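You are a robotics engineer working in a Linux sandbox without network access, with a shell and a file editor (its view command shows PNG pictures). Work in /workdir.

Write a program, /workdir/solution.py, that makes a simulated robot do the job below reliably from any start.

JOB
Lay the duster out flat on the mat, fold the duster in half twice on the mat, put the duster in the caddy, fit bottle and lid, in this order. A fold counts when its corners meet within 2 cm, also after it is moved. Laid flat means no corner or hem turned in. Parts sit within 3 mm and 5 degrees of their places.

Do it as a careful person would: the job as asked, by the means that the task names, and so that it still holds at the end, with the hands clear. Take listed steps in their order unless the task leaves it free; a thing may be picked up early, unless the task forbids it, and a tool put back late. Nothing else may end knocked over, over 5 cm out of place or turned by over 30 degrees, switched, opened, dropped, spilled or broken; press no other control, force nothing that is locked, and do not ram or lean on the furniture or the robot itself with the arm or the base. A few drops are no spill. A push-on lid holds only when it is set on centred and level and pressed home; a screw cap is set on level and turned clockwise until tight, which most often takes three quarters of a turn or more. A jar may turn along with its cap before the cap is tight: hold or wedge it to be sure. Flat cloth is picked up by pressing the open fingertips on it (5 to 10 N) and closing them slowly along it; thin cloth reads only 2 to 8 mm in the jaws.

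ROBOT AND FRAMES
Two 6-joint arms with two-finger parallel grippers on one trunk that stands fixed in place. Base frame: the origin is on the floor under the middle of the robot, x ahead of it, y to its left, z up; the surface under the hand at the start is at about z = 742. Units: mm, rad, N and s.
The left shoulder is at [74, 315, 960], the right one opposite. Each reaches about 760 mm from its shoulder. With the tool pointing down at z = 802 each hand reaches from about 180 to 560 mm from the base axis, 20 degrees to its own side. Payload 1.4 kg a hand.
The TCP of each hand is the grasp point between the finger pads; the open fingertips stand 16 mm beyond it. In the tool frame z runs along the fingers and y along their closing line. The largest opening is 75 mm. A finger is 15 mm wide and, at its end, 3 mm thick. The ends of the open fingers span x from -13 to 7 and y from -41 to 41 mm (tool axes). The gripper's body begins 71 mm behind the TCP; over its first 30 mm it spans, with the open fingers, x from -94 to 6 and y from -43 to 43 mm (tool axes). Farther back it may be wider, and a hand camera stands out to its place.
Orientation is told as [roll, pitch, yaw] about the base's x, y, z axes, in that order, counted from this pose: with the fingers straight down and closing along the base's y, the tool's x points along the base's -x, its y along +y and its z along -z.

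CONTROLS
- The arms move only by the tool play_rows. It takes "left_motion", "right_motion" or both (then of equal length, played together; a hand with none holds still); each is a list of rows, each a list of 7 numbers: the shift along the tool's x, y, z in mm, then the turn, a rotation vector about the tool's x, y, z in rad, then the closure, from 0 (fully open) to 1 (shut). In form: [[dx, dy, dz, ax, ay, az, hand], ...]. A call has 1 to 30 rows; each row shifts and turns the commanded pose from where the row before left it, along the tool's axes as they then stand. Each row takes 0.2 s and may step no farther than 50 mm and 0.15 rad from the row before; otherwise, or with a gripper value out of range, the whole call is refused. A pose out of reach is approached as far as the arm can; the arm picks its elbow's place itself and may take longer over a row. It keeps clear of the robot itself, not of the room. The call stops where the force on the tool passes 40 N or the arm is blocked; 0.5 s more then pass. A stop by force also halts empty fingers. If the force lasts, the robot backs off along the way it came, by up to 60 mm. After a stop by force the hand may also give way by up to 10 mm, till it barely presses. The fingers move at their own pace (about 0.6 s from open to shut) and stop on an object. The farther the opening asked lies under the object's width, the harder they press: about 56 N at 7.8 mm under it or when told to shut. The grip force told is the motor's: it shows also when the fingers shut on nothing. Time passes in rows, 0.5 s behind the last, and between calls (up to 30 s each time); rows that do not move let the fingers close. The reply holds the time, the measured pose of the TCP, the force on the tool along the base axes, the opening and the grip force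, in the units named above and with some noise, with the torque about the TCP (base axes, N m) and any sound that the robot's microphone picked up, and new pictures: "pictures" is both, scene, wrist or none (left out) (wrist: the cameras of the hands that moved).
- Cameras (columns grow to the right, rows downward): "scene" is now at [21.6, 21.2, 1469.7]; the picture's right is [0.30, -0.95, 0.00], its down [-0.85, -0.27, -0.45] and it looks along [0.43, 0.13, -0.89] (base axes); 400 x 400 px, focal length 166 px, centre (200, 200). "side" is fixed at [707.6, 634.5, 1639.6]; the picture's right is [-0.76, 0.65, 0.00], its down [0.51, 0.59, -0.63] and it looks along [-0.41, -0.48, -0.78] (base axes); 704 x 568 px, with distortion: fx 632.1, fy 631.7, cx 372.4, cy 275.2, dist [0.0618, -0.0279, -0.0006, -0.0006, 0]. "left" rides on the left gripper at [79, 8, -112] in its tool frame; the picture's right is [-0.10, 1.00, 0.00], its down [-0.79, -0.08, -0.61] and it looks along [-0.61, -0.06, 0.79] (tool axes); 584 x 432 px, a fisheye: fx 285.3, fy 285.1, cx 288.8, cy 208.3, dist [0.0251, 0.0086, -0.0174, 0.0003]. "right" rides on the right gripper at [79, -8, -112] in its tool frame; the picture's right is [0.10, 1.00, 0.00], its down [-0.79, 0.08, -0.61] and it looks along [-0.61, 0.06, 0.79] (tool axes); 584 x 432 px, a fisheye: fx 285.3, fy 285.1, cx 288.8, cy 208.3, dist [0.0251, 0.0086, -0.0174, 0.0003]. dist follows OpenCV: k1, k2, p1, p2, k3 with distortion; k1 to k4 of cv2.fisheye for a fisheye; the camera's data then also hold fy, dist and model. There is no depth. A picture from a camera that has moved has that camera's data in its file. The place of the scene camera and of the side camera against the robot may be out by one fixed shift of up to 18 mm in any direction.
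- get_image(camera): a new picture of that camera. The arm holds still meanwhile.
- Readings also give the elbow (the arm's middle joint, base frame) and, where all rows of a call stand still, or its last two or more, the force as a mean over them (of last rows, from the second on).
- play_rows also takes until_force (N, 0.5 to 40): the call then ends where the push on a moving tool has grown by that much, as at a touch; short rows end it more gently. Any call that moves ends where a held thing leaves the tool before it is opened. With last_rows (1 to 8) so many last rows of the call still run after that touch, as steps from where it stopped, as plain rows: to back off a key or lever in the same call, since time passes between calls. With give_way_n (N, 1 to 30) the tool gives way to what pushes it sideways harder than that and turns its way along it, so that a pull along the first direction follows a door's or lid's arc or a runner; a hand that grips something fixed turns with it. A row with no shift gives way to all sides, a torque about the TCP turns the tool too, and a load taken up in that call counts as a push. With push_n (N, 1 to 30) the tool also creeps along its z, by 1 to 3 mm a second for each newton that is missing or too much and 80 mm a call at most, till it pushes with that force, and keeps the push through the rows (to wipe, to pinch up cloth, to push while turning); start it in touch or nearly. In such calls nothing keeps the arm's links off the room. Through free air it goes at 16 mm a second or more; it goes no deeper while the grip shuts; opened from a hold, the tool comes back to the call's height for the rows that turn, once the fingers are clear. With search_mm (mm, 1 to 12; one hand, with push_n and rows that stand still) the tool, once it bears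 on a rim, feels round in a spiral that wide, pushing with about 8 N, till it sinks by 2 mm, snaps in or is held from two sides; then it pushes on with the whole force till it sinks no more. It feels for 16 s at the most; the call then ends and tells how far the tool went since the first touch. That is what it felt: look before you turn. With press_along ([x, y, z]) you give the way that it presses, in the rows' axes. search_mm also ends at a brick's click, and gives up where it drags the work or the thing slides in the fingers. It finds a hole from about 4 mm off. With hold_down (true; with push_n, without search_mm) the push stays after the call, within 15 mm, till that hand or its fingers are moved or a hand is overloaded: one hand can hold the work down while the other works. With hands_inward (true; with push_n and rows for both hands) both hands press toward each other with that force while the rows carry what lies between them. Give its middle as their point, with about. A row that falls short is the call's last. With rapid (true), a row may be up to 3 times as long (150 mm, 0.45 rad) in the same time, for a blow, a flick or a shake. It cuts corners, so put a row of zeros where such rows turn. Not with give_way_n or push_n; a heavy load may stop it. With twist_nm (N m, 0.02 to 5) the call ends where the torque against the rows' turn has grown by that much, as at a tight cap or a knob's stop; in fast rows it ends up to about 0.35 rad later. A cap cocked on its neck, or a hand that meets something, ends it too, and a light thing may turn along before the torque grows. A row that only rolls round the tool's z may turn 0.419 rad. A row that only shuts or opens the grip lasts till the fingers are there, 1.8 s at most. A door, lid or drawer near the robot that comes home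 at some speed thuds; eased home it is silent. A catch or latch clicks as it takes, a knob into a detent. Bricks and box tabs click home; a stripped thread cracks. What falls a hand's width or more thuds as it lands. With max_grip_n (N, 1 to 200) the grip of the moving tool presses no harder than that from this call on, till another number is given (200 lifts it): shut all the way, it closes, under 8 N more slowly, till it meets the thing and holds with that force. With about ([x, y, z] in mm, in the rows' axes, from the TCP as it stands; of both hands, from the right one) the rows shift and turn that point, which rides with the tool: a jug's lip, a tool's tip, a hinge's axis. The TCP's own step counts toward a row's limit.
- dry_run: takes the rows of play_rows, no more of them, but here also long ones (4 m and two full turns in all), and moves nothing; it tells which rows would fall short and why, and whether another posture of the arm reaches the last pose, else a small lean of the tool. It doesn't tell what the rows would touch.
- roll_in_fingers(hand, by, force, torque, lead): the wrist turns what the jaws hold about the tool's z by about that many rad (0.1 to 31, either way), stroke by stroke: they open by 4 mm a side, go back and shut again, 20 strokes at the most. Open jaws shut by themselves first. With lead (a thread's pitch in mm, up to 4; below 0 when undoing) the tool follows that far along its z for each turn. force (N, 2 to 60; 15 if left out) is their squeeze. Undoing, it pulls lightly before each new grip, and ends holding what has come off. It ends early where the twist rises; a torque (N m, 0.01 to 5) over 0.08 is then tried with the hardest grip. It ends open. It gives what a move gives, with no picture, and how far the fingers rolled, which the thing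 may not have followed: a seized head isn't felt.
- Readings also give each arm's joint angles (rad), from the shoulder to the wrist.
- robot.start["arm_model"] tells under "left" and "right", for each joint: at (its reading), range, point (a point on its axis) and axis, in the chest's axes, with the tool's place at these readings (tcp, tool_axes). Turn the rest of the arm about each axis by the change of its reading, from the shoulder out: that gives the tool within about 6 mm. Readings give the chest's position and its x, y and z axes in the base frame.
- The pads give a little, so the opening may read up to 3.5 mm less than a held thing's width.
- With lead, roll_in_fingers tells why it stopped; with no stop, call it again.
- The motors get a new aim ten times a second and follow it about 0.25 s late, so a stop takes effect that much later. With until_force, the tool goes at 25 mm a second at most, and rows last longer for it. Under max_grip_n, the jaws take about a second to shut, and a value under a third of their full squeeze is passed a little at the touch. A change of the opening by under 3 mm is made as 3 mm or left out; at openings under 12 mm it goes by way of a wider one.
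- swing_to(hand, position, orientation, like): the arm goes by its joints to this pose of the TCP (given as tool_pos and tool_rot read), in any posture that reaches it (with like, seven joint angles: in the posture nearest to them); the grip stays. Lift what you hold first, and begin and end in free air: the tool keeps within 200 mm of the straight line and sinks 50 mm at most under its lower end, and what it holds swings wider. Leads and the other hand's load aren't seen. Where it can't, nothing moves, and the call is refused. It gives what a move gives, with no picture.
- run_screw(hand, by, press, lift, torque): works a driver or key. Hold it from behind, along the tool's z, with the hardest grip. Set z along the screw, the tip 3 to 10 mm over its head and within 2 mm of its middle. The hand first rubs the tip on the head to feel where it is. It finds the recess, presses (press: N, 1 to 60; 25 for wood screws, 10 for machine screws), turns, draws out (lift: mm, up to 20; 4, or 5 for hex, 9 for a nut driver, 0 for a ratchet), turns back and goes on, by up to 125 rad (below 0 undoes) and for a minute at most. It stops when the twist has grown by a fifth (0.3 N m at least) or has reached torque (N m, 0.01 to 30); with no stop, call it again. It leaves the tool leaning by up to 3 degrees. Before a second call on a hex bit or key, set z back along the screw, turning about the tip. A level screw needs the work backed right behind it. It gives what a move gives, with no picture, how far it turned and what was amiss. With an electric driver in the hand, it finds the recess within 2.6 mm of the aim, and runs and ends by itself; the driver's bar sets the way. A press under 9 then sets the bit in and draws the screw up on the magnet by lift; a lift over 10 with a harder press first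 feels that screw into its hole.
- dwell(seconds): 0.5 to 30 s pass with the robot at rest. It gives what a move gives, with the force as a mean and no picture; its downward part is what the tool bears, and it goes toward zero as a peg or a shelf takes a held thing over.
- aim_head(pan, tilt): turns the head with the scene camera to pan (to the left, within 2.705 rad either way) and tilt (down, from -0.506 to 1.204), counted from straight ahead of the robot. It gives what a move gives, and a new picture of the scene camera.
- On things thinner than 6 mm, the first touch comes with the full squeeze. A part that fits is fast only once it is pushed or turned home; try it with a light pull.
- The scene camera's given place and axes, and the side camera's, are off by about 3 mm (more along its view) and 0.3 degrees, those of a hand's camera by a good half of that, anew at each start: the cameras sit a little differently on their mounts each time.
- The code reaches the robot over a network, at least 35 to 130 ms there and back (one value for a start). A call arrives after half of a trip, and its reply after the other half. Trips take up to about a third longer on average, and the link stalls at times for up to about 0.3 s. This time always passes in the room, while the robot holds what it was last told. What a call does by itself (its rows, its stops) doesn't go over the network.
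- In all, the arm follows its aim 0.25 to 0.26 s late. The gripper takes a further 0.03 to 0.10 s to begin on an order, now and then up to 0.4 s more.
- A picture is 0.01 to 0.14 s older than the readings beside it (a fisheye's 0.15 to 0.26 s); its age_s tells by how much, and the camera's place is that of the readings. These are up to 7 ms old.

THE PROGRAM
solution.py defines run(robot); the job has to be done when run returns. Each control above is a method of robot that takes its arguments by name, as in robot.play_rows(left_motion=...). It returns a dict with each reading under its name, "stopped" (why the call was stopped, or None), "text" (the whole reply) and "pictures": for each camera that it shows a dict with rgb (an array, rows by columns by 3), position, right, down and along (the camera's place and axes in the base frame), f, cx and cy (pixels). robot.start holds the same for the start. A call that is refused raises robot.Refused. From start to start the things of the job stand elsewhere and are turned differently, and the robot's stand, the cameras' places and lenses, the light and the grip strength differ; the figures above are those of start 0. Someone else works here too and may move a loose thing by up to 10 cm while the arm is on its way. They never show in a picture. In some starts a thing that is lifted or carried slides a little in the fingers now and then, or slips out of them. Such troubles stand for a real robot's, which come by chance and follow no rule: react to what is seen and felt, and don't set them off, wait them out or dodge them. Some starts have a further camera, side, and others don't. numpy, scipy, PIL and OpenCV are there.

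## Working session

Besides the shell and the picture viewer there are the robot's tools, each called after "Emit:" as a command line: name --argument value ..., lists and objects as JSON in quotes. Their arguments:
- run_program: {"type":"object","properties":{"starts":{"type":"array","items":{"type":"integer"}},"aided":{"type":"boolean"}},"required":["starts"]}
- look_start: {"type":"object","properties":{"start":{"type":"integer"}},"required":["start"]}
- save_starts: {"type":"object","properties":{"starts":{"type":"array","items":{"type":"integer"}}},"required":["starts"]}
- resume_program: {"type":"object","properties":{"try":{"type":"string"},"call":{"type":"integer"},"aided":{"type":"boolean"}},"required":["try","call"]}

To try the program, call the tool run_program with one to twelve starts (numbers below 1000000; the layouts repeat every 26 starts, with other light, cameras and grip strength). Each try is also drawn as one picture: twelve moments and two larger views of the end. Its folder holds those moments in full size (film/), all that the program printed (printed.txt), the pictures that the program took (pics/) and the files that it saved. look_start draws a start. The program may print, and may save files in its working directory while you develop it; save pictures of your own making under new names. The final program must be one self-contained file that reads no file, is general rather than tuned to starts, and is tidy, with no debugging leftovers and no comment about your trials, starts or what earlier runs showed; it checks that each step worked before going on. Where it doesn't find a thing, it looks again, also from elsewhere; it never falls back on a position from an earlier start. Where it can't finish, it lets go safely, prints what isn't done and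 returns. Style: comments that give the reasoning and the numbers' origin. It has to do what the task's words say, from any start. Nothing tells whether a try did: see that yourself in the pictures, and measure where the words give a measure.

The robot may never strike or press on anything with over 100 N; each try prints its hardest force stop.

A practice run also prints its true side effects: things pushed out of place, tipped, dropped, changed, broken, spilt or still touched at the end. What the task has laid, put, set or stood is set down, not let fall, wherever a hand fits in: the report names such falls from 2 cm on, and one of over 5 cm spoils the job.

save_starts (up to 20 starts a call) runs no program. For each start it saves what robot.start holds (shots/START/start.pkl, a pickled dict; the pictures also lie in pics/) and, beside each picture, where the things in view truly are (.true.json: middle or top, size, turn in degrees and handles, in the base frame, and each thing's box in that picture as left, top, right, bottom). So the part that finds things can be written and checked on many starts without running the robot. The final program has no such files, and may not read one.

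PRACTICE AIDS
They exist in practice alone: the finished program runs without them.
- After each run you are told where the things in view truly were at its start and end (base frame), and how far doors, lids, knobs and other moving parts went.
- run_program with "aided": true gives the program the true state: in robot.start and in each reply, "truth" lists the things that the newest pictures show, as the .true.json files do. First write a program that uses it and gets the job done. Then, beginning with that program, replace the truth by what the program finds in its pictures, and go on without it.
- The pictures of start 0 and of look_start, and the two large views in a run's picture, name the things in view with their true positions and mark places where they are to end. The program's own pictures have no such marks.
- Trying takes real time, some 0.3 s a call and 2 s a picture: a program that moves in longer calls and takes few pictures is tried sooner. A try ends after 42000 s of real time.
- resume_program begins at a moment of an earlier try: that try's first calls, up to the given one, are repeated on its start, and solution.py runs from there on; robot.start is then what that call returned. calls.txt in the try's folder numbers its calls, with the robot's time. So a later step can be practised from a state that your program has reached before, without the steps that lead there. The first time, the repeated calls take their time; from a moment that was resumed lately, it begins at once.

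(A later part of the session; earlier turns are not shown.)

```bash
cd /workdir; cat src/p06_cloth_sight.py src/p11_main.py src/dev.py; cat ld.py
```

```text
# ----------------------------------------------------------------------------
# Seeing the duster
# ----------------------------------------------------------------------------

DUSTER = 295.0          # its side, as it measures when flat
CLOTH_Z = MAT_Z + 2     # where its hems lie


def borders(mask, origin):
    """The outer border of each part of a map: anticlockwise, a point to each mm."""
    contours, _ = cv2.findContours(mask.astype(np.uint8), cv2.RETR_EXTERNAL, cv2.CHAIN_APPROX_NONE)
    for contour in sorted(contours, key=cv2.contourArea, reverse=True):
        if cv2.contourArea(contour) < 300:
            break
        points = ndimage.gaussian_filter1d(contour[:, 0, ::-1] + origin, 1.0, axis=0, mode="wrap")
        if np.sum(cross2(points, np.roll(points, -1, axis=0))) < 0:
            points = points[::-1]
        points = np.vstack([points, points[:1]])
        way = np.r_[0, np.cumsum(np.linalg.norm(np.diff(points, axis=0), axis=1))]
        yield np.c_[tuple(np.interp(np.arange(0, way[-1]), way, points[:, k]) for k in (0, 1))]


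def shading(view, square, cell, z, blur):
    """How much brighter than its surroundings (within `blur` mm) the cloth is over a square, and where there is cloth."""
    grid = np.stack(np.meshgrid(*[np.arange(-square.half, square.half + 0.1, cell)] * 2, indexing="ij"), -1)
    places = square.place(grid.reshape(-1, 2))
    uv = view.project(np.c_[places, np.full(len(places), z)]).reshape(grid.shape).astype(np.float32)
    light, yellow = (cv2.remap(image.astype(np.float32), uv, None, cv2.INTER_LINEAR) for image in (view.smooth[..., :2].sum(2), view.yellowness()))
    light, cloth = np.log(light + 10), ndimage.binary_erosion(yellow > 0.11, iterations=5).astype(np.float32)
    around = cv2.GaussianBlur(light * cloth, (0, 0), blur / cell) / (cv2.GaussianBlur(cloth, (0, 0), blur / cell) + 1e-6)
    return (light - around) * cloth, yellow > 0.11


class Spot:
    """A point of the duster's outline, the way out of the cloth there, and where it was seen from.

    A `raised` one, such as a fold's edge, is placed only roughly by a single picture."""

    def __init__(self, tip, out, eye=None, raised=False):
        self.tip, self.out, self.eye, self.raised = at(tip, CLOTH_Z), out, eye, raised


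class Corner(Spot):
    """A point that juts out of the duster's outline."""

    def __init__(self, border, index, eye):
        steps, ways, feet, self.runs, self.hems = np.arange(1, 200), [], [], [], []
        for side in (1, -1):
            edge = border[(index + side * steps) % len(border)]
            foot, way = edge[4:24].mean(0), unit(edge[14:24].mean(0) - edge[4:14].mean(0))
            straight = (np.abs(cross2(way, edge - foot)) < 2 + 0.08 * steps) & ((edge - foot) @ way > 0.9 * steps - 20)
            self.runs.append(int(np.argmin(np.r_[straight, False])))
            self.hems.append(edge)
            ways.append(way)
            feet.append(foot)
        self.ways = ways    # along its two hems; the cloth is on the first one's left and the second one's right
        self.angle = float(np.arccos(np.clip(ways[0] @ ways[1], -1, 1)))
        super().__init__(border[index], unit([ways[0][1] - ways[1][1], ways[1][0] - ways[0][0]] - ways[0] - ways[1]), eye)
        self.apex = feet[0] + ways[0] * cross2(feet[1] - feet[0], ways[1]) / max(cross2(ways[0], ways[1]), 0.1)
        self.blunt = norm(self.apex - border[index])
        self.creases = 0.0

    def hem_spot(self, hem, distance):
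        edge = self.hems[hem]
        way = unit(edge[distance + 20] - edge[distance - 20])
        return Spot(edge[distance], left_of(way) * (1 if hem else -1), self.eye)

    def rate(self):
        """0 to 1: how much it looks like a true corner that lies free.

        Those are square, sharp, smooth, and their hems run straight for a while.
        A fold that meets a hem looks much the same, but shows a crease or a round tip."""
        square = 0.25 + 0.75 * min(ramp(self.angle, 2.3, 1.75), 0.5 + 0.5 * ramp(self.angle, 0.8, 1.25))
        sharp = 0.3 + 0.7 * ramp(self.blunt * np.sin(self.angle / 2), 5.5, 2.5)
        free = 0.25 + 0.45 * ramp(min(self.runs), 20, 60) + 0.3 * ramp(max(self.runs), 40, 130)
        self.quality = square * sharp * free * (0.45 + 0.55 * ramp(self.creases, 0.05, 0.02))


class Sighting:
    """The duster in one picture, as a map of the mat's plane with 1 mm to a cell."""

    def __init__(self, view, centre, half):
        cells = np.arange(-half, half + 1.0)
        grid = np.stack(np.meshgrid(centre[0] + cells, centre[1] + cells, [CLOTH_Z], indexing="ij"), -1)[:, :, 0]
        uv = view.project(grid).reshape(len(cells), len(cells), 2).astype(np.float32)

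        def mapped(image):
            return cv2.remap(image.astype(np.float32), uv, None, cv2.INTER_LINEAR)

        self.origin, inside = grid[0, 0, :2], view.inside(uv)
        self.cloth = inside & (mapped(view.yellowness()) > 0.11)
        self.hidden = ~inside | (mapped(view.covered & ~view.yellow() & ~view.blue()) > 0.5)
        self.hidden &= ndimage.binary_dilation(ndimage.binary_erosion(self.hidden, iterations=3), iterations=4)
        self.blind = ndimage.binary_dilation(self.hidden, iterations=4)
        self.cloth = ndimage.binary_fill_holes(self.cloth)
        shade = cv2.GaussianBlur(np.log(mapped(view.smooth[..., :2].sum(2)) + 10), (0, 0), 1.5)
        slope = np.hypot(*np.gradient(shade))
        within = ndimage.binary_erosion(self.cloth, iterations=6)
        self.corners = []
        for border in borders(self.cloth, self.origin):
            ahead, behind = np.roll(border, -14, axis=0) - border, border - np.roll(border, 14, axis=0)
            bend = np.arctan2(cross2(behind, ahead), np.sum(behind * ahead, axis=1))
            for index in np.flatnonzero((bend > 0.5) & (bend == ndimage.maximum_filter1d(bend, 25, mode="wrap"))):
                if self.blind[self.cell(border[(index + np.arange(-10, 11)) % len(border)])].any():
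                    continue
                corner = Corner(border, index, view.p)
                near = within & (np.linalg.norm(grid - corner.tip, axis=2) < 42)
                corner.creases = float(np.percentile(slope[near], 95)) if near.any() else 1.0
                corner.rate()
                self.corners.append(corner)

    def cell(self, points):
        index = np.clip(np.round(np.asarray(points)[..., :2] - self.origin).astype(int), 0, len(self.cloth) - 1)
        return index[..., 0], index[..., 1]


def meeting(eyes, points):
    """Where the rays from the eyes through the points pass nearest to each other, and by how much they miss."""
    across = [np.eye(3) - np.outer(*[unit(p - eye)] * 2) for eye, p in zip(eyes, points)]
    spot = np.linalg.solve(sum(across) + 1e-9 * np.eye(3), sum(a @ eye for a, eye in zip(across, eyes)))
    return spot, 2 * max(norm(a @ (spot - eye)) for a, eye in zip(across, eyes))


class Duster:
    """What one or two pictures tell of the duster: outline, area and corners."""

    def __init__(self, views, centre, half=MAT_HALF + 90):
        sightings = [Sighting(view, centre, half) for view in views]
        # A raised part hides some mat behind it, but another piece for each camera.
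        mask = np.any([s.cloth for s in sightings], axis=0) & np.all([s.cloth | s.blind for s in sightings], axis=0)
        parts = blobs(mask, 2500)
        if not parts:
            raise Failed("the duster was not found")
        first, last, self.eye, self.views = sightings[0], sightings[-1], views[0].p, views
        self.border = next(borders(parts[0], first.origin))
        self.spread = parts[0].sum() / DUSTER**2
        self.centre = np.argwhere(parts[0]).mean(0) + first.origin
        self.unseen = int(np.sum(first.blind[first.cell(self.border)] & last.blind[last.cell(self.border)]))
        self.corners, left_over = [], sorted(last.corners if last is not first else [], key=lambda c: -c.quality)
        for corner in sorted(first.corners, key=lambda c: -c.quality):
            for twin in left_over:
                spot, miss = meeting((corner.eye, twin.eye), (corner.tip, twin.tip))
                if miss < 6 and MAT_Z - 10 < spot[2] < MAT_Z + 50 and corner.out @ twin.out > 0.7:
                    left_over.remove(twin)
                    corner.tip, corner.out = spot, unit(corner.out + twin.out)
                    # What stands off the mat mostly has other layers under it.
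                    corner.quality = (corner.quality + twin.quality) / 2 * (0.5 + 0.5 * ramp(spot[2], 775, 752))
                    break
            else:
                corner.quality *= 0.9 if last is first or last.blind[last.cell(corner.tip)] else 0.4
            self.corners.append(corner)
        for corner in left_over:
            corner.quality *= 0.9 if first.blind[first.cell(corner.tip)] else 0.4
        self.corners = [c for c in self.corners + left_over
                        if np.linalg.norm(self.border - c.tip[:2], axis=1).min() < 22]
        self.corners.sort(key=lambda c: -c.quality)

    def rectangle(self, way):
        """The rectangle that its outline follows best, with its first axis nearest to this direction."""
        centre, size, angle = cv2.minAreaRect(self.border.astype(np.float32))
        turns = int(np.round(wrap(heading(way) - np.radians(angle)) / (np.pi / 2)))
        first = np.r_[centre, np.radians(angle) + turns * np.pi / 2, np.roll(size, turns) / 2]
        x = least_squares(lambda x: Square(x[:2], x[2], x[3:]).outside(self.border), first,
                          loss="soft_l1", f_scale=2, x_scale=[1, 1, 0.01, 1, 1]).x
        return Square(x[:2], x[2], x[3:])

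    def tips(self, box):
        """The points of its outline that reach farthest toward the corners of this rectangle."""
        return np.array([self.border[np.argmax(self.border @ way)] for way in Square((0, 0), box.yaw, 1).corners()])

    def quad(self, box):
        """Where its sides meet near the corners of this rectangle; a tip that curls up doesn't count."""
        local, corners = box.local(self.border), []
        for signs in Square((0, 0), 0, 1).corners():
            inside, rows, offsets = box.half - local * signs, [], []
            for axis in (0, 1):
                edge = inside[(inside[:, 1 - axis] > 20) & (inside[:, 1 - axis] < 75) & (inside[:, axis] < 18)]
                slope, offset = np.polyfit(edge[:, 1 - axis], edge[:, axis], 1) if len(edge) > 20 else (0, 0)
                # Hems wave, so only half of the slope is trusted to go on.
                rows.append(np.roll((1, -slope / 2), axis))
                offsets.append(offset + slope / 2 * 47)
            corners.append(box.place(signs * (box.half - np.linalg.solve(rows, offsets))))
        return np.array(corners)

    def grain(self, box):
        """How many times stronger its ripples run from this rectangle's near left to its far right than the other way."""
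        x, y = np.meshgrid(*[np.sqrt(2) * np.arange(-32, 33)] * 2, indexing="ij")     # along the diagonals, for cells of 2 mm
        ripple = np.exp(-((x - y) / 25)**2 / 2 - ((x + y) / 3)**2 / 2) * (((x + y) / 3)**2 - 1)
        shades = [np.clip(shading(view, Square(box.centre, box.yaw, DUSTER / 2), 2, CLOTH_Z, 12)[0], -0.04, 0.04) for view in self.views]
        one, other = (sum(cv2.filter2D(shade, -1, kernel, borderType=cv2.BORDER_CONSTANT).std() for shade in shades)
                      for kernel in (ripple, ripple[::-1]))
        return one / other

    def bulge(self, a, b):
        """How far the outline strays from the straight line between two of its points."""
        i, j = sorted(int(np.argmin(np.linalg.norm(self.border - p[:2], axis=1))) for p in (a, b))
        arcs = self.border[i:j + 1], np.vstack([self.border[j:], self.border[:i + 1]])
        return min(float(np.abs(cross2(unit((b - a)[:2]), arc - a[:2])).max()) for arc in arcs)


# ----------------------------------------------------------------------------
# The job
# ----------------------------------------------------------------------------

def get_ready(rig):
    for last in (False, False, True):
        try:
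            calibrate(rig)
            return take_stock(rig)
        except Failed as failure:
            if last:
                raise
            print("while getting ready:", failure)


def close_caddy(rig):
    """The lid passes close by the bottle, so that is looked at once more."""
    fit_part(rig, Lid)
    if not any(is_fitted(rig, Bottle) for _ in range(3)):
        fit_part(rig, Bottle)


def run(robot):
    rig = Rig(robot)
    steps = [("find the things", get_ready),
             ("lay the duster flat, fold it twice and put it in the caddy", stow_duster),
             ("fit the bottle", lambda rig: fit_part(rig, Bottle)),
             ("fit the lid", close_caddy)]
    for index, (_, step) in enumerate(steps):
        try:
            step(rig)
        except (Failed, robot.Refused) as failure:
            print("Stopped: %s. Not done: %s." % (failure, "; ".join(name for name, _ in steps[index:])))
            return retreat(rig)
    park(rig, SIDE)
    print("The job is done.")


# ---- development only ----
import pickle, os, time
DEV = dict(views=[], truth=None, t=0, calls=0, log=[], rig=None)
def say(*a):
    s = ' '.join(np.array2string(np.asarray(x), precision=1, suppress_small=True) if isinstance(x, np.ndarray) else ('%.2f' % x if isinstance(x, float) else str(x)) for x in a)
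    with open('dev.txt', 'a') as f: f.write('[%d %.0fs] %s\n' % (DEV['calls'], DEV['t'], s))
class TimeUp(BaseException): pass
class Spy:
    def __init__(s, robot): s.r = robot; s.start = robot.start; s.Refused = robot.Refused; DEV['truth'] = robot.start.get('truth')
    def __getattr__(s, n):
        f = getattr(s.r, n)
        def g(**k):
            if DEV['t'] > DEV.get('limit', 1e9): raise TimeUp()
            r = f(**k); DEV['calls'] += 1; DEV['t'] = r.get('t', DEV['t'])
            if r.get('truth'):
                old = {t['name'] + ('T' if 'top' in t else ''): t for t in DEV['truth'] or []}
                old.update({t['name'] + ('T' if 'top' in t else ''): t for t in r['truth']}); DEV['truth'] = list(old.values())
            if r.get('stopped'): say('STOPPED', r['stopped'], '|', r.get('text','')[:0])
            if 'sound' in r.get('text', '') or 'heard' in r.get('text', ''): say('SOUND', [l for l in r['text'].split('\n') if 'sound' in l or 'heard' in l])
            return r
        return g
def truth(name, top=False):
    for t in DEV['truth'] or []:
        if t['name'] == name and ('top' in t) == top: return t
def keep(view, label=''):
    d = {k: (np.packbits(v) if k == 'covered' else v) for k, v in view.__dict__.items() if k not in ('smooth', 'share', 'rgb')}
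    os.makedirs('views', exist_ok=True); n = len(DEV['views']); DEV['views'].append(0)
    cv2.imwrite('views/%03d.png' % n, view.rgb[:, :, ::-1])
    pickle.dump((d, label, DEV['truth'], DEV['calls'], DEV['rig'] and DEV['rig'].mat and DEV['rig'].mat.__dict__), open('views/%03d.pkl' % n, 'wb'))
    du = truth('duster')
    say('view', n, label, getattr(view, 'hand', ''), getattr(view, 'support', ''), *([view.surprise * [1, 1, 1, 57, 57, 57]] if hasattr(view, 'surprise') else []), *([np.array(du['own_corners']).astype(int).tolist(), du['lies_open']] if du else []))
    return view
_look = Rig.look
def _look2(self, hand, *a, **k):
    DEV['rig'] = self
    import sys
    v=_look(self, hand, *a, **k); v.hand=hand; v.width=self.arms[hand].width
    return keep(v, sys._getframe(1).f_code.co_name.replace('<listcomp>','look_at'))
Rig.look = _look2
def side_view(rig, label='side'):
    if 'side' in rig.robot.start['pictures'] or DEV.get('side'): return keep(View(rig.robot.get_image(camera='side')['pictures']['side']), label)
def _flat(o):
    if isinstance(o, Spy): return None
    if type(o).__name__ in globals() and hasattr(o, '__dict__'): return ('__obj__', type(o).__name__, _flat(o.__dict__))
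    if isinstance(o, dict): return {k: _flat(v) for k, v in o.items()}
    if isinstance(o, (list, tuple)): return type(o)(_flat(v) for v in o)
    return o
def _unflat(o):
    if isinstance(o, tuple) and len(o) == 3 and isinstance(o[0], str) and o[0] == '__obj__':
        x = object.__new__(globals()[o[1]]); x.__dict__.update(_unflat(o[2])); return x
    if isinstance(o, dict): return {k: _unflat(v) for k, v in o.items()}
    if isinstance(o, (list, tuple)): return type(o)(_unflat(v) for v in o)
    return o
def save_state(obj, name):
    pickle.dump((_flat(obj), DEV['truth']), open('state_%s.pkl' % name, 'wb')); say('STATE', name)
def load_state(path, robot):
    obj, DEV['truth'] = pickle.load(open(path, 'rb')); obj = _unflat(obj); getattr(obj, 'rig', obj).robot = robot; getattr(obj, 'rig', obj).chance = np.random.default_rng(0); return obj
try: DEV['var']=int(os.getcwd().split('start')[-1].split('_')[0])
except Exception: DEV['var']=0
def offset(rig):
    return at(rig.mat.centre-np.array(truth('mat',True)['top'][:2]),0)
def own(rig):
    return np.array(truth('duster')['own_corners'])+offset(rig)
def dev_pinch(rig,grips,shifts):
    for h,g in grips.items():
        c=g.spot or Spot(g.stance.tips,None); d=np.linalg.norm(own(rig)[:,:2]-c.tip[:2]-shifts[h][:2],axis=1) if truth('duster') else np.zeros(1)
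        say('PINCH',h,type(c).__name__,c.tip,'q',float(getattr(c,'quality',0)),'angle',float(getattr(c,'angle',0)),'own',int(d.argmin()),float(d.min()),'bite',g.bite,'draw',g.draw,'cost',float(g.cost),'yaw',int(np.degrees(wrap(g.stance.yaw))),'pitch',g.stance.pitch,'shift',shifts[h],'err',rig.arms[h].tips()-g.stance.tips-shifts[h],'F',rig.arms[h].force)
def dev_look(rig,hands,label):
    if not DEV.get('looks',1): return
    for h in hands:
        v=View(rig.robot.get_image(camera=h)['pictures'][h]); a=rig.arms[h]; a.calibration.correct(v,a.read,a.q,a.lag(),None); v.hand=h; v.width=a.width
        keep(v,label); say('  tips',h,a.tips(),'w',a.width)
    if label in ('hang','draped','carried','inside','tent','shaken','unshaken') and not side_view(rig,label+'_side'):
        keep(View(rig.robot.get_image(camera='scene')['pictures']['scene']),label+'_scene')
def gaps(rig):
    c=own(rig); return np.array([np.linalg.norm(c[i]-c[j]) for i,j in ((0,1),(1,2),(2,3),(3,0),(0,2),(1,3))])
def dev_fold(rig,duster,box,stray):
    if 'plan' in DEV and box.half.max()<110 and rig.mat.outside(box.centre)<0: dev_at(DEV['plan'],'after',[])
    say('FOLD size',2*box.half,'at',box.centre,'yaw',box.yaw,'stray',float(stray.min()),float(stray.max()),'spread',duster.spread,*(['gaps',gaps(rig),'top',truth('duster')['top_z'],'open',truth('duster')['lies_open']] if truth('duster') else []))
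def dev_part(rig,hand,part):
    rig.look(hand,learn=False); dev_parts(rig)
def dev_parts(rig):
    if truth('caddy'):
        c=Square(truth('caddy',True)['top'],np.radians(truth('caddy',True)['yaw']+90),0)
        say('  TRUE', *[x for n in ('polish bottle','caddy lid') for x in (n,c.local(truth(n)['centre']),truth(n)['foot_top_z'],truth(n)['yaw'],truth(n)['tilt'])],'caddy',truth('caddy')['centre'],truth('caddy')['yaw'])
def dev_round(rig,duster):
    n=DEV['round']=DEV.get('round',-1)+1
    du=truth('duster')
    say('ROUND',n,'spread',duster.spread,*(['true',du['lies_open'],'top',du['top_z'],'gaps',gaps(rig)] if du else []),'unseen',duster.unseen,[round(float(c.quality),2) for c in duster.corners[:4]])

def dev_at(p,label,hands,*more):
    rig=p.rig; dev_look(rig,hands,'near')
    if label in ('lifted','top','laid') and DEV.get('looks',1): side_view(rig,label+'_side')
    if not truth('duster'): return
    loc=lambda c: np.c_[(c[...,:2]-p.origin)@p.way,(c[...,:2]-p.origin)@p.across,c[...,2]-MAT_Z].round().astype(int).tolist()
    if label=='before': DEV['ids']=np.argsort(own(rig)[:,:2]@p.way); DEV['plan']=p
    ids=DEV['ids']; a,b=rig.arms[p.first],rig.arms[p.second]
    say('AT',label,'moving',ids[:2].tolist(),loc(own(rig)[ids[:2]]),'static',loc(own(rig)[ids[2:]]),'A',loc(a.tips()[None]),'B',loc(b.tips()[None]),'w',a.width,b.width,'F',(a.force.round().tolist(),b.force.round().tolist()) if label in('top','laid') else '',*[loc(m[None]) if isinstance(m,np.ndarray) and m.shape==(3,) else m for m in more])
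def dev_packet(rig,box,label,hands):
    dev_look(rig,hands,'near')
    if DEV.get('looks',1) and label!='carried': side_view(rig,label+'_side') or hands or dev_look(rig,['right'],'near')
    if truth('duster'):
        c=own(rig); tips=rig.arms['right'].tips()
        if label=='before': DEV['order']=np.argsort(c[:,2]); DEV['hand']=np.sign(cross2(box.axes[0],c.mean(0)[:2]-box.centre))
        u=box.axes[0] if label in ('before','held','after') else along(heading(tips-c.mean(0))+DEV['hand']*0.55)
        d=c[DEV['order']]-c[DEV['order'][0]]
        say('PK',label,'(short,inward,z)',np.c_[d[:,:2]@u,-DEV['hand']*d[:,:2]@left_of(u),d[:,2]].round().astype(int).tolist()[1:],'at',c.mean(0),'max',gaps(rig).max(),'head',heading(u),'tips',tips,'w',rig.arms['right'].width)

DEV['V']={}
def dev_pk(rig, label, hands, u):
    dev_look(rig, hands, 'near')
    if DEV.get('looks',1): side_view(rig, label + '_side')
    if not truth('duster'): return
    c = own(rig)
    if label == 'before': DEV['order'] = np.argsort(c[:, 2])
    d = c[DEV['order']] - c[DEV['order'][0]]
    say('PK', label, '(along,left,z)', np.c_[d[:, :2] @ u, d[:, :2] @ left_of(u), d[:, 2]].round().astype(int).tolist()[1:], 'at', at(rig.caddy.local(c.mean(0)), c[:, 2].mean()), 'max', gaps(rig).max(), 'open', truth('duster')['lies_open'], 'top', truth('duster')['top_z'], 'tips', rig.arms['right'].tips(), 'w', rig.arms['right'].width)
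import pickle,glob,cv2,numpy as np
from lib import *
from mont import mont
def load(run,s,i):
    d=glob.glob(f'runs/{run}_start{s}')[0]
    if i<0: i+=len(glob.glob(d+'/views/*.png'))
    im=cv2.imread(f'{d}/views/{i:03d}.png')
    if im is None: return None
    dd,label,tr,calls,mat=pickle.load(open(f'{d}/views/{i:03d}.pkl','rb'))
    v=object.__new__(View); v.__dict__.update(dd); v.rgb=im[:,:,::-1].copy()
    v.smooth=cv2.GaussianBlur(v.rgb.astype(np.float32),(0,0),0.7); v.share=v.smooth/(v.smooth.sum(2,keepdims=True)+20)
    if hasattr(v,'covered'): v.covered=np.unpackbits(v.covered).reshape(v.rgb.shape[:2])>0
    v.label=label; v.mat=Square(mat['centre'],mat['yaw'],mat['half']) if mat else None; v.truth={}
    for t in tr or []: v.truth[t['name']+('T' if 'top' in t else '')]=t
    if 'matT' in v.truth and mat:
        v.off=at(v.mat.centre-np.array(v.truth['matT']['top'][:2]),0); v.C=np.array(v.truth['duster']['own_corners'])+v.off
    return v
def ortho(v,c,half=200,res=1.0,z=744):
    g=np.arange(half,-half,-res); X,Y=np.meshgrid(c[0]+g,c[1]+g,indexing='ij')
    uv=v.project(np.c_[X.ravel(),Y.ravel(),np.full(X.size,z)]).reshape(*X.shape,2).astype(np.float32)
    return cv2.remap(v.rgb[:,:,::-1].copy(),uv[...,0],uv[...,1],cv2.INTER_CUBIC), lambda p:(int(round((c[1]+half-p[1])/res)),int(round((c[0]+half-p[0])/res)))
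def shown(v,half=200,res=1.0,c=None):
    im,px=ortho(v,np.array(v.truth['duster']['centre'])[:2]+v.off[:2] if c is None else c,half,res)
    im=cv2.convertScaleAbs(im,alpha=min(2.5,200/np.percentile(im[...,2],97)))
    if hasattr(v,'C'):
      for k,p in enumerate(v.C):
        q=v.on_plane(v.project(p),744)[0]; cv2.circle(im,px(q),int(7/res),(0,0,255) if p[2]<752 else (255,0,255),1)
    return im,px
def cover(v):
    if not hasattr(v,'covered'):
        uv=np.stack(np.meshgrid(np.arange(584),np.arange(432)),-1); v.covered=behind_gripper(uv,v.width)
    return v
```

```bash
cd /workdir; for s in 116 119 121 112; do echo "== $s"; grep -E "\] (AT |PK |FOLD|doubling|backstop|SMOOTH|drape|SKEW|VERDICT|FAILED|STATE)" runs/056_start$s/dev.txt | cut -c1-230; done
```

```text
== 116
[127 278s] STATE 0_127
[216 481s] STATE 0_216
[255 566s] STATE 0_255
[255 566s] SKEW shear -2.69 skews 0.00 0.10 pitch -0.00 -0.20
[265 585s] drape [442.  50.] twist 1.35 way [-16.6 -98.6] run 240 width 256.72 cost 1.85
[277 610s] FOLD size [146.7 298.6] at [446.5  57.6] yaw 4.56 stray -3.12 11.56 spread 0.50 gaps [  6.4 291.3   2.2 297.1 297.4 291. ] top 768.00 open 0.51
[277 610s] STATE 1_277
[277 610s] doubling right cost 2.36 lean (0.9, 0, 0.55) origin [605.3 107.3] way [-98.8  15.3]
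[278 614s] AT before moving [0, 1] [[-1, 4, 3], [5, 4, 5]] static [[296, 1, 1], [296, -1, 2]] A [[22, 136, 15]] B [[37, -46, 66]] w 2.70 64.30 F 
[283 621s] AT lifted moving [0, 1] [[7, -5, 22], [16, -5, 17]] static [[296, 1, 1], [297, -1, 2]] A [[86, 64, 101]] B [[33, -42, 68]] w 2.70 64.30 F  [[4, -2, 20]]
[288 629s] AT astride moving [0, 1] [[8, -6, 22], [16, -5, 18]] static [[296, 1, 1], [297, -1, 2]] A [[87, 64, 101]] B [[39, 38, 27]] w 2.70 64.30 F  err [-0.0, -0.0, -2.0] cost 1.67 level -0.13 askew 0.54 roll 0.20
[289 631s] AT loose moving [0, 1] [[16, -12, 22], [22, -12, 18]] static [[296, 1, 1], [297, -1, 2]] A [[87, 64, 101]] B [[41, 34, 25]] w 2.70 13.80 F 
[293 635s] AT slid moving [0, 1] [[27, -23, 31], [32, -23, 29]] static [[296, 1, 1], [297, -1, 2]] A [[95, 52, 116]] B [[35, 10, 32]] w 2.70 13.80 F  [23.3 21.4]
[294 636s] AT shut moving [0, 1] [[27, -23, 30], [35, -22, 28]] static [[296, 1, 1], [296, -1, 2]] A [[95, 52, 116]] B [[35, 10, 31]] w 2.70 2.70 F 
[297 642s] AT top moving [0, 1] [[153, -5, 132], [161, -3, 131]] static [[296, 1, 1], [296, -1, 2]] A [[157, 133, 119]] B [[157, 22, 110]] w 2.70 2.70 F ([6.0, 3.0, -1.0], [8.0, -5.0, 0.0]) 1 [[296, 2, 2]]
[302 650s] AT laid moving [0, 1] [[281, -3, 36], [285, -1, 34]] static [[296, 1, 1], [297, 0, 3]] A [[275, 129, 18]] B [[269, 23, 18]] w 3.00 2.70 F ([2.0, 1.0, 3.0], [1.0, -2.0, 3.0])
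[310 671s] AT after moving [0, 1] [[298, -5, 9], [303, -2, 2]] static [[296, 1, 1], [297, 0, 2]] A [[199, 85, 242]] B [[151, 9, 190]] w 0.00 0.00 F 
[310 671s] FOLD size [149.6 148.4] at [367.9  70.5] yaw -0.15 stray -5.50 3.17 spread 0.26 gaps [ 9.4  6.7  1.7 10.   8.6  8.1] top 760.00 open 0.26
[314 679s] STATE 2_314
[315 679s] PK before (along,left,z) [[-3, -8, 1], [-1, -1, 1], [-6, -2, 8]] at [-134.5  349.5  745.5] max 10.05 open 0.26 top 760.00 tips [395.7  53.2 983.5] w 0.00
[315 679s] backstop 7.14 84.00 [369.4  80.2 754. ] 0.35 -0.36 -0.66
[324 692s] PK shut (along,left,z) [[-2, -7, 1], [0, -1, 1], [-6, -2, 8]] at [-134.5  350.   745.5] max 10.05 open 0.21 top 773.00 tips [372.5  49.4 749.5] w 11.10
[329 702s] PK held (along,left,z) [[11, -14, 1], [12, -7, 2], [8, -9, 8]] at [-143.   341.   745.8] max 18.38 open 0.22 top 777.00 tips [361.   35.7 756.1] w 10.50
[331 709s] PK entry (along,left,z) [[96, -31, 0], [17, -11, 2], [92, -30, 0]] at [-82.5 182.4 743.5] max 100.88 open 0.22 top 833.00 tips [451.7 -90.7 813.9] w 10.80
[334 714s] PK inside (along,left,z) [[90, -120, -28], [17, -38, -2], [93, -126, -24]] at [-22.6 109.6 759.5] max 158.43 open 0.26 top 821.00 tips [ 453.2 -219.5  760.4] w 10.50
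[339 722s] PK free (along,left,z) [[89, -120, -29], [16, -38, -3], [93, -127, -25]] at [-22.9 110.1 759.8] max 159.38 open 0.29 top 822.00 tips [ 499.1 -182.5  964.9] w 0.00
[343 729s] SMOOTH [-76.3  67.3] [-76.3  82.3]
== 119
[221 467s] STATE 0_221
[263 556s] STATE 0_263
[263 556s] SKEW shear 4.49 skews 0.00 0.40 pitch -0.00 -0.30
[272 574s] drape [443.  50.] twist 1.74 way [-16.7 -98.6] run 240 width 252.62 cost 2.10
[284 600s] FOLD size [147.7 295.7] at [448.   53.8] yaw 4.55 stray -10.64 4.08 spread 0.50 gaps [  5.7 295.4   2.2 292.5 293.8 294.1] top 772.00 open 0.50
[284 600s] STATE 1_284
[284 600s] doubling right cost 2.20 lean (0.9, 0, 0.55) origin [606.  102.3] way [-98.6  16.5]
[285 605s] AT before moving [2, 3] [[-2, 6, 6], [0, 5, 6]] static [[293, 1, 10], [295, 3, 5]] A [[28, 131, 11]] B [[39, -38, 68]] w 2.10 63.90 F 
[291 614s] AT lifted moving [2, 3] [[19, -13, 29], [18, -12, 35]] static [[293, 1, 10], [295, 3, 5]] A [[87, 62, 104]] B [[35, -38, 69]] w 2.10 63.90 F  [[7, 1, 25]]
[296 621s] AT astride moving [2, 3] [[20, -14, 30], [19, -13, 36]] static [[293, 1, 10], [295, 3, 5]] A [[88, 61, 105]] B [[42, 40, 29]] w 2.10 63.90 F  err [0.0, 1.0, -5.0] cost 1.66 level -0.11 askew 0.55 roll 0.20
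[297 623s] AT loose moving [2, 3] [[33, -21, 29], [48, -22, 33]] static [[283, -2, 11], [286, 1, 5]] A [[88, 61, 105]] B [[47, 38, 26]] w 2.10 14.30 F 
[301 627s] AT slid moving [2, 3] [[31, -24, 41], [32, -26, 47]] static [[283, -2, 11], [286, 1, 5]] A [[96, 54, 116]] B [[39, 11, 35]] w 2.10 14.30 F  [21.5 22.5]
[302 628s] AT shut moving [2, 3] [[32, -24, 42], [33, -26, 45]] static [[283, -2, 10], [285, 0, 5]] A [[96, 54, 116]] B [[38, 11, 35]] w 2.10 2.50 F 
[305 633s] AT top moving [2, 3] [[154, -1, 139], [155, 1, 144]] static [[282, -2, 10], [284, 0, 5]] A [[158, 130, 116]] B [[154, 23, 111]] w 2.10 2.50 F ([7.0, 2.0, -1.0], [8.0, -5.0, 0.0]) 1 [[285, 2, 2]]
[309 639s] AT laid moving [2, 3] [[273, -3, 43], [276, 0, 46]] static [[278, -3, 11], [281, 0, 5]] A [[266, 129, 18]] B [[259, 23, 18]] w 2.10 2.50 F ([2.0, 2.0, 4.0], [-2.0, 2.0, 3.0])
[317 660s] AT after moving [2, 3] [[292, -1, 7], [304, 8, 6]] static [[281, -2, 6], [282, -1, 2]] A [[151, 86, 205]] B [[155, 46, 234]] w 0.00 0.00 F 
[317 660s] FOLD size [150.5 147.1] at [370.7  67.1] yaw -0.18 stray -5.23 3.07 spread 0.26 gaps [ 4.2 11.4 14.8 24.7 11.1 23.9] top 766.00 open 0.26
[321 668s] STATE 2_321
[322 668s] PK before (along,left,z) [[-1, 1, 4], [9, -22, 4], [0, -10, 5]] at [-125.1  395.3  747.2] max 24.74 open 0.26 top 766.00 tips [444.   41.9 947.6] w 0.00
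[322 668s] backstop 7.14 84.00 [372.5  77.3 754. ] 0.32 -0.36 -0.66
[332 682s] PK shut (along,left,z) [[-1, 1, 3], [8, -22, 5], [0, -8, 6]] at [-124.6  395.3  747.5] max 24.60 open 0.20 top 785.00 tips [370.4  59.4 749.6] w 7.80
[337 688s] PK held (along,left,z) [[0, 0, 2], [10, -23, 1], [5, -13, 3]] at [-137.7  373.6  747.5] max 24.76 open 0.20 top 791.00 tips [362.9  36.5 755.6] w 7.10
[340 695s] PK entry (along,left,z) [[0, 0, 2], [22, -14, 5], [14, -8, 2]] at [-81.4 125.6 745.2] max 26.55 open 0.14 top 846.00 tips [ 450.8 -135.2  810.8] w 6.90
[343 700s] PK inside (along,left,z) [[8, -9, -2], [23, -30, 2], [17, -25, 2]] at [-74.2  40.6 748.5] max 37.85 open 0.19 top 799.00 tips [ 451.7 -268.5  763.7] w 5.10
[348 708s] PK free (along,left,z) [[8, -9, -1], [24, -29, 2], [18, -25, 3]] at [-75.9  43.1 749. ] max 37.70 open 0.23 top 785.00 tips [ 499.7 -219.1  965.5] w 0.00
[352 715s] SMOOTH [-84.4  38.3] [-82.3  68.3]
[362 731s] PK after (along,left,z) [[6, -11, -2], [17, -33, 2], [12, -27, 3]] at [-64.8  73.8 749.8] max 37.18 open 0.26 top 776.00 tips [ 468.5 -288.8  965.6] w 0.00
[362 731s] FOLD size [144.  155.7] at [ 447.5 -242.2] yaw -1.57 stray -6.96 7.81 spread 0.26 gaps [12.7 29.7  7.9 24.9 17.8 37.2] top 776.00 open 0.26
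[362 731s] VERDICT seen True true 37.18 {'stack': 9.0}
== 121
[120 263s] STATE 0_120
[120 263s] SKEW shear -6.67 skews 0.00 0.30 pitch -0.00 -0.10
[129 288s] drape [430.  50.] twist 1.60 way [-16.9 -98.6] run 240 width 254.74 cost 1.74
[141 313s] FOLD size [147.5 296.4] at [435.4  55.2] yaw 4.55 stray -9.05 4.09 spread 0.49 gaps [  1.4 295.8   3.2 295.3 294.8 296.3] top 771.00 open 0.50
[141 313s] STATE 1_141
[141 313s] doubling right cost 2.44 lean (0.9, 0, 0.55) origin [593.8 103.2] way [-98.6  16.6]
[142 318s] AT before moving [1, 0] [[-1, 6, 2], [0, 6, 1]] static [[295, 2, 1], [295, 6, 1]] A [[26, 132, 14]] B [[40, -31, 65]] w 1.90 63.60 F 
[147 325s] AT lifted moving [1, 0] [[4, 9, 20], [2, 11, 16]] static [[294, 2, 1], [295, 6, 1]] A [[86, 64, 103]] B [[37, -33, 64]] w 2.20 63.60 F  [[9, 2, 27]]
[152 333s] AT astride moving [1, 0] [[4, 8, 20], [2, 11, 17]] static [[294, 2, 1], [295, 6, 1]] A [[87, 64, 103]] B [[40, 43, 41]] w 2.20 63.60 F  err [4.0, -2.0, 5.0] cost 1.42 level -0.10 askew 0.54 roll 0.16
[153 335s] AT loose moving [1, 0] [[9, -3, 22], [8, -1, 20]] static [[294, 2, 1], [295, 6, 1]] A [[82, 66, 105]] B [[49, 41, 36]] w 2.20 14.40 F 
[157 339s] AT slid moving [1, 0] [[25, -20, 37], [22, -15, 36]] static [[294, 2, 1], [295, 6, 1]] A [[98, 53, 117]] B [[45, 13, 26]] w 2.20 14.40 F  [15.6 33.6]
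[158 340s] AT shut moving [1, 0] [[33, -27, 37], [30, -23, 35]] static [[292, 1, 1], [293, 4, 1]] A [[97, 53, 118]] B [[45, 13, 27]] w 2.20 2.60 F 
[161 345s] AT top moving [1, 0] [[152, -1, 134], [149, -3, 130]] static [[288, 0, 1], [290, 4, 1]] A [[158, 129, 122]] B [[154, 24, 100]] w 2.20 2.60 F ([6.0, 3.0, -1.0], [8.0, -5.0, 0.0]) 1 [[287, 2, 2]]
[166 352s] AT laid moving [1, 0] [[264, -4, 49], [258, -7, 47]] static [[287, 0, 1], [289, 3, 1]] A [[266, 125, 24]] B [[248, 18, 18]] w 2.20 2.60 F ([2.0, 4.0, 4.0], [-2.0, 0.0, -2.0])
[174 370s] AT after moving [1, 0] [[288, -4, 19], [278, -9, 19]] static [[289, 0, 2], [290, 4, 1]] A [[250, 108, 198]] B [[156, 27, 198]] w 0.00 0.00 F 
[174 370s] FOLD size [147.4 152.2] at [361.4  66.8] yaw -0.24 stray -4.60 3.48 spread 0.26 gaps [11.4 17.6  3.3 24.9 22.5 19.5] top 761.00 open 0.27
[178 379s] STATE 2_178
[179 379s] PK before (along,left,z) [[-3, 0, 1], [-8, 1, 18], [-13, 11, 18]] at [-121.5  401.3  752.2] max 24.90 open 0.27 top 761.00 tips [328.2  39.1 939. ] w 0.00
[179 379s] backstop 7.24 84.00 [363.3  74.4 754. ] 0.26 -0.36 -0.66
[189 394s] PK shut (along,left,z) [[-2, 0, 1], [-7, 1, 18], [-12, 10, 19]] at [-121.7  400.5  752.5] max 24.72 open 0.22 top 776.00 tips [356.8  42.4 743.5] w 8.10
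[194 402s] PK held (along,left,z) [[13, -5, 1], [12, -5, 18], [8, 3, 19]] at [-130.7  388.8  752.5] max 22.09 open 0.22 top 790.00 tips [348.4  31.8 757.7] w 4.40
[197 410s] PK entry (along,left,z) [[17, 0, 1], [15, -4, 7], [9, 2, 13]] at [-88.1 139.1 748.2] max 17.03 open 0.15 top 846.00 tips [ 438.  -141.6  812.9] w 4.40
[200 414s] PK inside (along,left,z) [[24, -10, 0], [23, -11, 15], [20, -6, 17]] at [-79.2  60.6 753. ] max 29.58 open 0.21 top 793.00 tips [ 438.1 -271.1  759.9] w 4.40
[205 422s] PK free (along,left,z) [[24, -10, 0], [23, -11, 14], [20, -6, 16]] at [-79.2  61.6 752.5] max 29.09 open 0.27 top 768.00 tips [ 451.7 -214.3  966.6] w 0.00
[209 429s] SMOOTH [-71.5  78.1] [-71.5  82.3]
[219 441s] PK after (along,left,z) [[23, -11, 0], [22, -12, 14], [20, -7, 16]] at [-77.   65.1 752.5] max 28.71 open 0.27 top 767.00 tips [ 484.1 -235.3  981.7] w 0.00
[219 441s] FOLD size [157.7 152.3] at [ 433.3 -245. ] yaw -1.48 stray -9.59 6.02 spread 0.28 gaps [ 5.7 14.1 25.5 26.6 16.8 28.7] top 767.00 open 0.27
[219 441s] VERDICT seen True true 28.71 {'stack': 9.0}
== 112
[234 501s] STATE 0_234
[273 587s] STATE 0_273
[273 587s] SKEW shear -1.30 skews 0.00 0.05 pitch -0.00 -0.30
[282 607s] drape [430.  -0.] twist 1.46 way [-16.9 -98.6] run 240 width 257.35 cost 1.66
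[294 633s] FOLD size [147.5 296.7] at [435.6   8.9] yaw 4.56 stray -7.12 3.48 spread 0.50 gaps [  6.5 295.8  26.8 288.4 301.  283.5] top 765.00 open 0.51
[294 633s] STATE 1_294
[294 633s] doubling right cost 2.20 lean (0.9, 0, 0.55) origin [593.4  59.4] way [-98.8  15.1]
[295 638s] AT before moving [2, 3] [[-2, 7, 1], [11, 15, 23]] static [[294, 5, 7], [299, 5, 11]] A [[27, 138, 5]] B [[39, -38, 67]] w 2.20 63.80 F 
[301 646s] AT lifted moving [2, 3] [[9, -8, 26], [40, -14, 30]] static [[294, 6, 7], [299, 5, 11]] A [[86, 62, 103]] B [[35, -40, 67]] w 2.20 63.80 F  [[3, -2, 21]]
[306 654s] AT astride moving [2, 3] [[12, -12, 28], [42, -15, 31]] static [[294, 6, 7], [299, 5, 11]] A [[85, 61, 104]] B [[31, 38, 45]] w 2.20 63.80 F  err [7.0, -1.0, 14.0] cost 1.56 level -0.11 askew 0.54 roll 0.20
[307 656s] AT loose moving [2, 3] [[25, -17, 22], [51, -10, 21]] static [[294, 6, 8], [299, 5, 11]] A [[85, 63, 104]] B [[46, 32, 19]] w 2.20 14.20 F 
[311 660s] AT slid moving [2, 3] [[30, -23, 37], [47, -25, 31]] static [[294, 6, 8], [298, 5, 11]] A [[95, 54, 116]] B [[41, 7, 18]] w 2.20 14.20 F  [16.2 34.5]
[312 661s] AT shut moving [2, 3] [[35, -24, 37], [37, -26, 32]] static [[288, 2, 8], [292, 1, 11]] A [[95, 54, 116]] B [[40, 8, 18]] w 2.20 2.40 F 
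[315 666s] AT top moving [2, 3] [[151, 3, 135], [155, 1, 132]] static [[288, 2, 8], [292, 1, 12]] A [[155, 131, 115]] B [[152, 14, 97]] w 2.40 2.40 F ([6.0, 2.0, -1.0], [9.0, -5.0, -0.0]) 1 [[297, 5, 2]]
[320 674s] AT laid moving [2, 3] [[275, 8, 51], [276, 6, 47]] static [[288, 2, 8], [291, 1, 11]] A [[275, 130, 18]] B [[256, 17, 18]] w 2.40 2.40 F ([0.0, -2.0, -4.0], [0.0, 2.0, -3.0])
[328 694s] AT after moving [2, 3] [[296, 6, 15], [302, 9, 3]] static [[288, 1, 2], [293, 1, 4]] A [[183, 85, 182]] B [[171, 43, 199]] w 0.00 0.00 F 
[328 694s] FOLD size [151.4 148.8] at [360.7  18. ] yaw -0.14 stray -4.61 2.86 spread 0.26 gaps [ 5.5 15.8 14.  12.2 12.4 16.2] top 762.00 open 0.27
[332 703s] STATE 2_332
[333 703s] PK before (along,left,z) [[8, -14, 1], [0, -5, 2], [5, -7, 13]] at [-81.1 396.5 748. ] max 16.19 open 0.27 top 762.00 tips [398.7   3.2 924.2] w 0.00
[333 703s] backstop 7.14 84.00 [362.   27.5 754. ] 0.36 -0.36 -0.66
[343 716s] PK shut (along,left,z) [[8, -14, 1], [1, -5, 1], [9, -7, 12]] at [-81.1 396.2 746.5] max 16.49 open 0.20 top 769.00 tips [367.1  -5.8 746.3] w 6.50
[348 723s] PK held (along,left,z) [[7, -15, -1], [0, -5, 1], [19, -15, 6]] at [-91.6 388.5 746.5] max 24.78 open 0.22 top 773.00 tips [355.8 -18.1 751. ] w 6.20
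[350 729s] PK entry (along,left,z) [[13, -12, 0], [2, -5, 0], [20, -10, 12]] at [-88.9 151.  746. ] max 25.38 open 0.17 top 836.00 tips [ 391.3 -192.5  811.5] w 5.80
[353 734s] PK inside (along,left,z) [[9, -12, -1], [4, -7, -1], [20, -7, 10]] at [-79.6  67.5 750. ] max 23.43 open 0.21 top 781.00 tips [ 391.  -321.9  756.2] w 6.00
```

```bash
cd /workdir; cat pv.py; cat t99.py; cat t111.py; cat t101.py
```

```text
import sys,glob,re
from ld import *
# pv.py run cols s,s regex : views whose label matches, cropped about the duster
run,cols,starts,pat=sys.argv[1],int(sys.argv[2]),sys.argv[3].split(','),sys.argv[4]
after=sys.argv[5] if len(sys.argv)>5 else None; N=int(sys.argv[6]) if len(sys.argv)>6 else 99; SZ=int(sys.argv[7]) if len(sys.argv)>7 else 300
ims=[];labs=[]
for s in starts:
    s,_,occ=s.partition(':'); occ=int(occ or 0); on=after is None; n=0
    for l in open(f'runs/{run}_start{s}/dev.txt'):
        if not on and re.search(after,l): on=occ==0; occ-=1
        m=re.search(r'\] view (\d+) (\S+) (\w*)',l)
        if not(on and m and re.search(pat,m[2]+' '+m[3])) or n>=N: continue
        n+=1; i=int(m[1]); v=load(run,s,i); uv=v.project(v.C)
        c=v.project(np.array(v.truth['duster']['centre'])+v.off)[0]
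        H=int(v.focal[0]*175/norm(np.array(v.truth['duster']['centre'])+v.off-v.p)); H=min(H,200)
        if 'side' not in v.label and 'scene' not in v.label: c=np.clip(c,(H,H),(584-H,432-H))
        k=SZ/2/H; im=cv2.resize(cv2.getRectSubPix(v.rgb[:,:,::-1].copy(),(2*H,2*H),tuple(map(float,c))),None,fx=k,fy=k,interpolation=cv2.INTER_CUBIC); uv=(uv-c+H)*k
        im=cv2.resize(im,(SZ,SZ))
        for j,p in enumerate(uv): cv2.putText(im,str(j),tuple(int(np.clip(x,-99,999))+d for x,d in zip(p,(-4,4))),0,.4,(0,0,255),1)
        ims.append(im); labs.append(f'{s} {i} {v.label} {getattr(v,"hand","")}')
    while len(ims)%cols and N<99: ims.append(np.zeros((SZ,SZ,3),np.uint8)); labs.append('')
mont(ims,cols,'v/a.png',1.0,labs)
import sys,re,glob
from ld import *
def closes(pat,top=True):
    for d in sorted(glob.glob('runs/05[0-9]_start*')):
        run,s=d[5:8],d.split('start')[1]
        for l in open(d+'/dev.txt'):
            m=re.search(r'CLOSE (\S+) (\d+)',l)
            if m and re.search(pat,m[1]):
                v=load(run,s,int(m[2])); D=norm(v.C.mean(0)-v.p); v.el=np.degrees(np.arcsin((v.p[2]-746)/D)); v.D=D
                if (v.el>60)==top: v.name='%s %s'%(s,m[2]); yield v
if __name__=='__main__':
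    ims=[];labs=[]
    for v in closes(sys.argv[1]):
        c=v.C.mean(0)[:2]; cen=np.array(v.truth['duster']['centre'])[:2]+v.off[:2]; c=c+0.3*(cen-c)
        im,px=ortho(v,c,60,0.4,748)
        L=np.log(im[...,1:].astype(np.float32).sum(2)+10); y=(np.minimum(im[...,2],im[...,1]).astype(float)-im[...,0])/(im.astype(float).sum(2)+20)>0.11
        w=cv2.GaussianBlur(y.astype(np.float32),(0,0),25); bg=cv2.GaussianBlur(L*y,(0,0),25)/(w+1e-6)
        g=np.clip(140+(cv2.GaussianBlur(L,(0,0),1.2)-bg)*650,0,255).astype(np.uint8); g=cv2.cvtColor(g,cv2.COLOR_GRAY2BGR); g[~y]=(90,40,20)
        for k,p in enumerate(v.C[np.argsort(v.C[:,2])]): cv2.circle(g,px(v.on_plane(v.project(p),748)[0]),3,[(0,0,255),(0,140,255),(0,200,0),(255,0,255)][k],-1)
        ims.append(g); labs.append('%s gap %.0f el %.0f D %.0f'%(v.name,max(norm(a-b) for a in v.C for b in v.C),v.el,v.D))
    print(len(ims)); mont(ims[int(sys.argv[2]):int(sys.argv[3])],5,'v/a.png',1.0,labs[int(sys.argv[2]):int(sys.argv[3])])
from t99 import *
from t101 import enhanced
ims=[];labs=[]
for top in (True,False):
  for v in closes(sys.argv[1],top):
    c=v.C.mean(0)[:2]; cen=np.array(v.truth['duster']['centre'])[:2]+v.off[:2]; c=c+0.2*(cen-c)
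    if top: ims.append(enhanced(v,c,50,1/3,748))
    else:
        u,w=v.project(v.C.mean(0))[0].astype(int); im=cv2.resize(v.rgb[max(w-75,0):w+45,max(u-60,0):u+60,::-1],(300,300),interpolation=cv2.INTER_CUBIC); im=cv2.convertScaleAbs(im,alpha=220/np.percentile(im[...,2],97))
        for k,p in enumerate(v.C[np.argsort(v.C[:,2])]): q=(v.project(p)[0]-(u-60,w-75)+.5)*2.5; cv2.circle(im,(int(q[0]),int(q[1])),2,[(0,0,255),(0,140,255),(0,200,0),(255,0,255)][k],-1)
        ims.append(im)
    labs.append('%s gap %.0f el %.0f'%(v.name,max(norm(a-b) for a in v.C for b in v.C),v.el))
print(len(ims)); a,b=int(sys.argv[2]),int(sys.argv[3]); mont(ims[a:b],5,'v/a.png',1.0,labs[a:b])
import sys,re,glob
from ld import *
def strips(runs):
    for d in sorted(sum((glob.glob(f'runs/{r}_start*') for r in runs),[])):
        run,s=d[5:8],d.split('start')[1]; st=0; ids=[]
        for l in open(d+'/dev.txt'):
            if '] drape ' in l: st=1; ids=[]; way=np.array([float(x) for x in re.search(r'way \[(.*?)\]',l)[1].split()])/100
            m=re.search(r'view (\d+) (look_at|fold_twice)',l)
            if st and m: ids.append(int(m[1]))
            if st and 'FOLD size' in l:
                st=0; v=load(run,s,ids[0]); v.name=s+' %d'%ids[0]; v.way=way; v.ids=ids; v.run=run; v.s=s; yield v
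def enhanced(v,c,half,res,z=746,gain=650):
    im,px=ortho(v,c,half,res,z)
    L=np.log(im[...,1:].astype(np.float32).sum(2)+10); y=(np.minimum(im[...,2],im[...,1]).astype(float)-im[...,0])/(im.astype(float).sum(2)+20)>0.11
    w=cv2.GaussianBlur(y.astype(np.float32),(0,0),40/res); bg=cv2.GaussianBlur(L*y,(0,0),40/res)/(w+1e-6)
    g=np.clip(140+(cv2.GaussianBlur(L,(0,0),.6/res)-bg)*gain,0,255).astype(np.uint8); g=cv2.cvtColor(g,cv2.COLOR_GRAY2BGR); g[~y]=(90,40,20)
    for k,p in enumerate(v.C[np.argsort(v.C[:,2])]): cv2.circle(g,px(v.on_plane(v.project(p),z)[0]),2,[(0,0,255),(0,140,255),(0,200,0),(255,0,255)][k],-1)
    return g
if __name__=='__main__':
    ims=[];labs=[]
    for v in strips(sys.argv[1].split(',')):
        c=np.array(v.truth['duster']['centre'])[:2]+v.off[:2]; o=np.argsort(v.C[:,0])
        ims.append(enhanced(v,c,175,1.0)); labs.append('%s near %.0f far %.0f'%(v.name,norm(v.C[o[0]]-v.C[o[1]]),norm(v.C[o[2]]-v.C[o[3]])))
    mont(ims,4,'v/a.png',1.0,labs)
```

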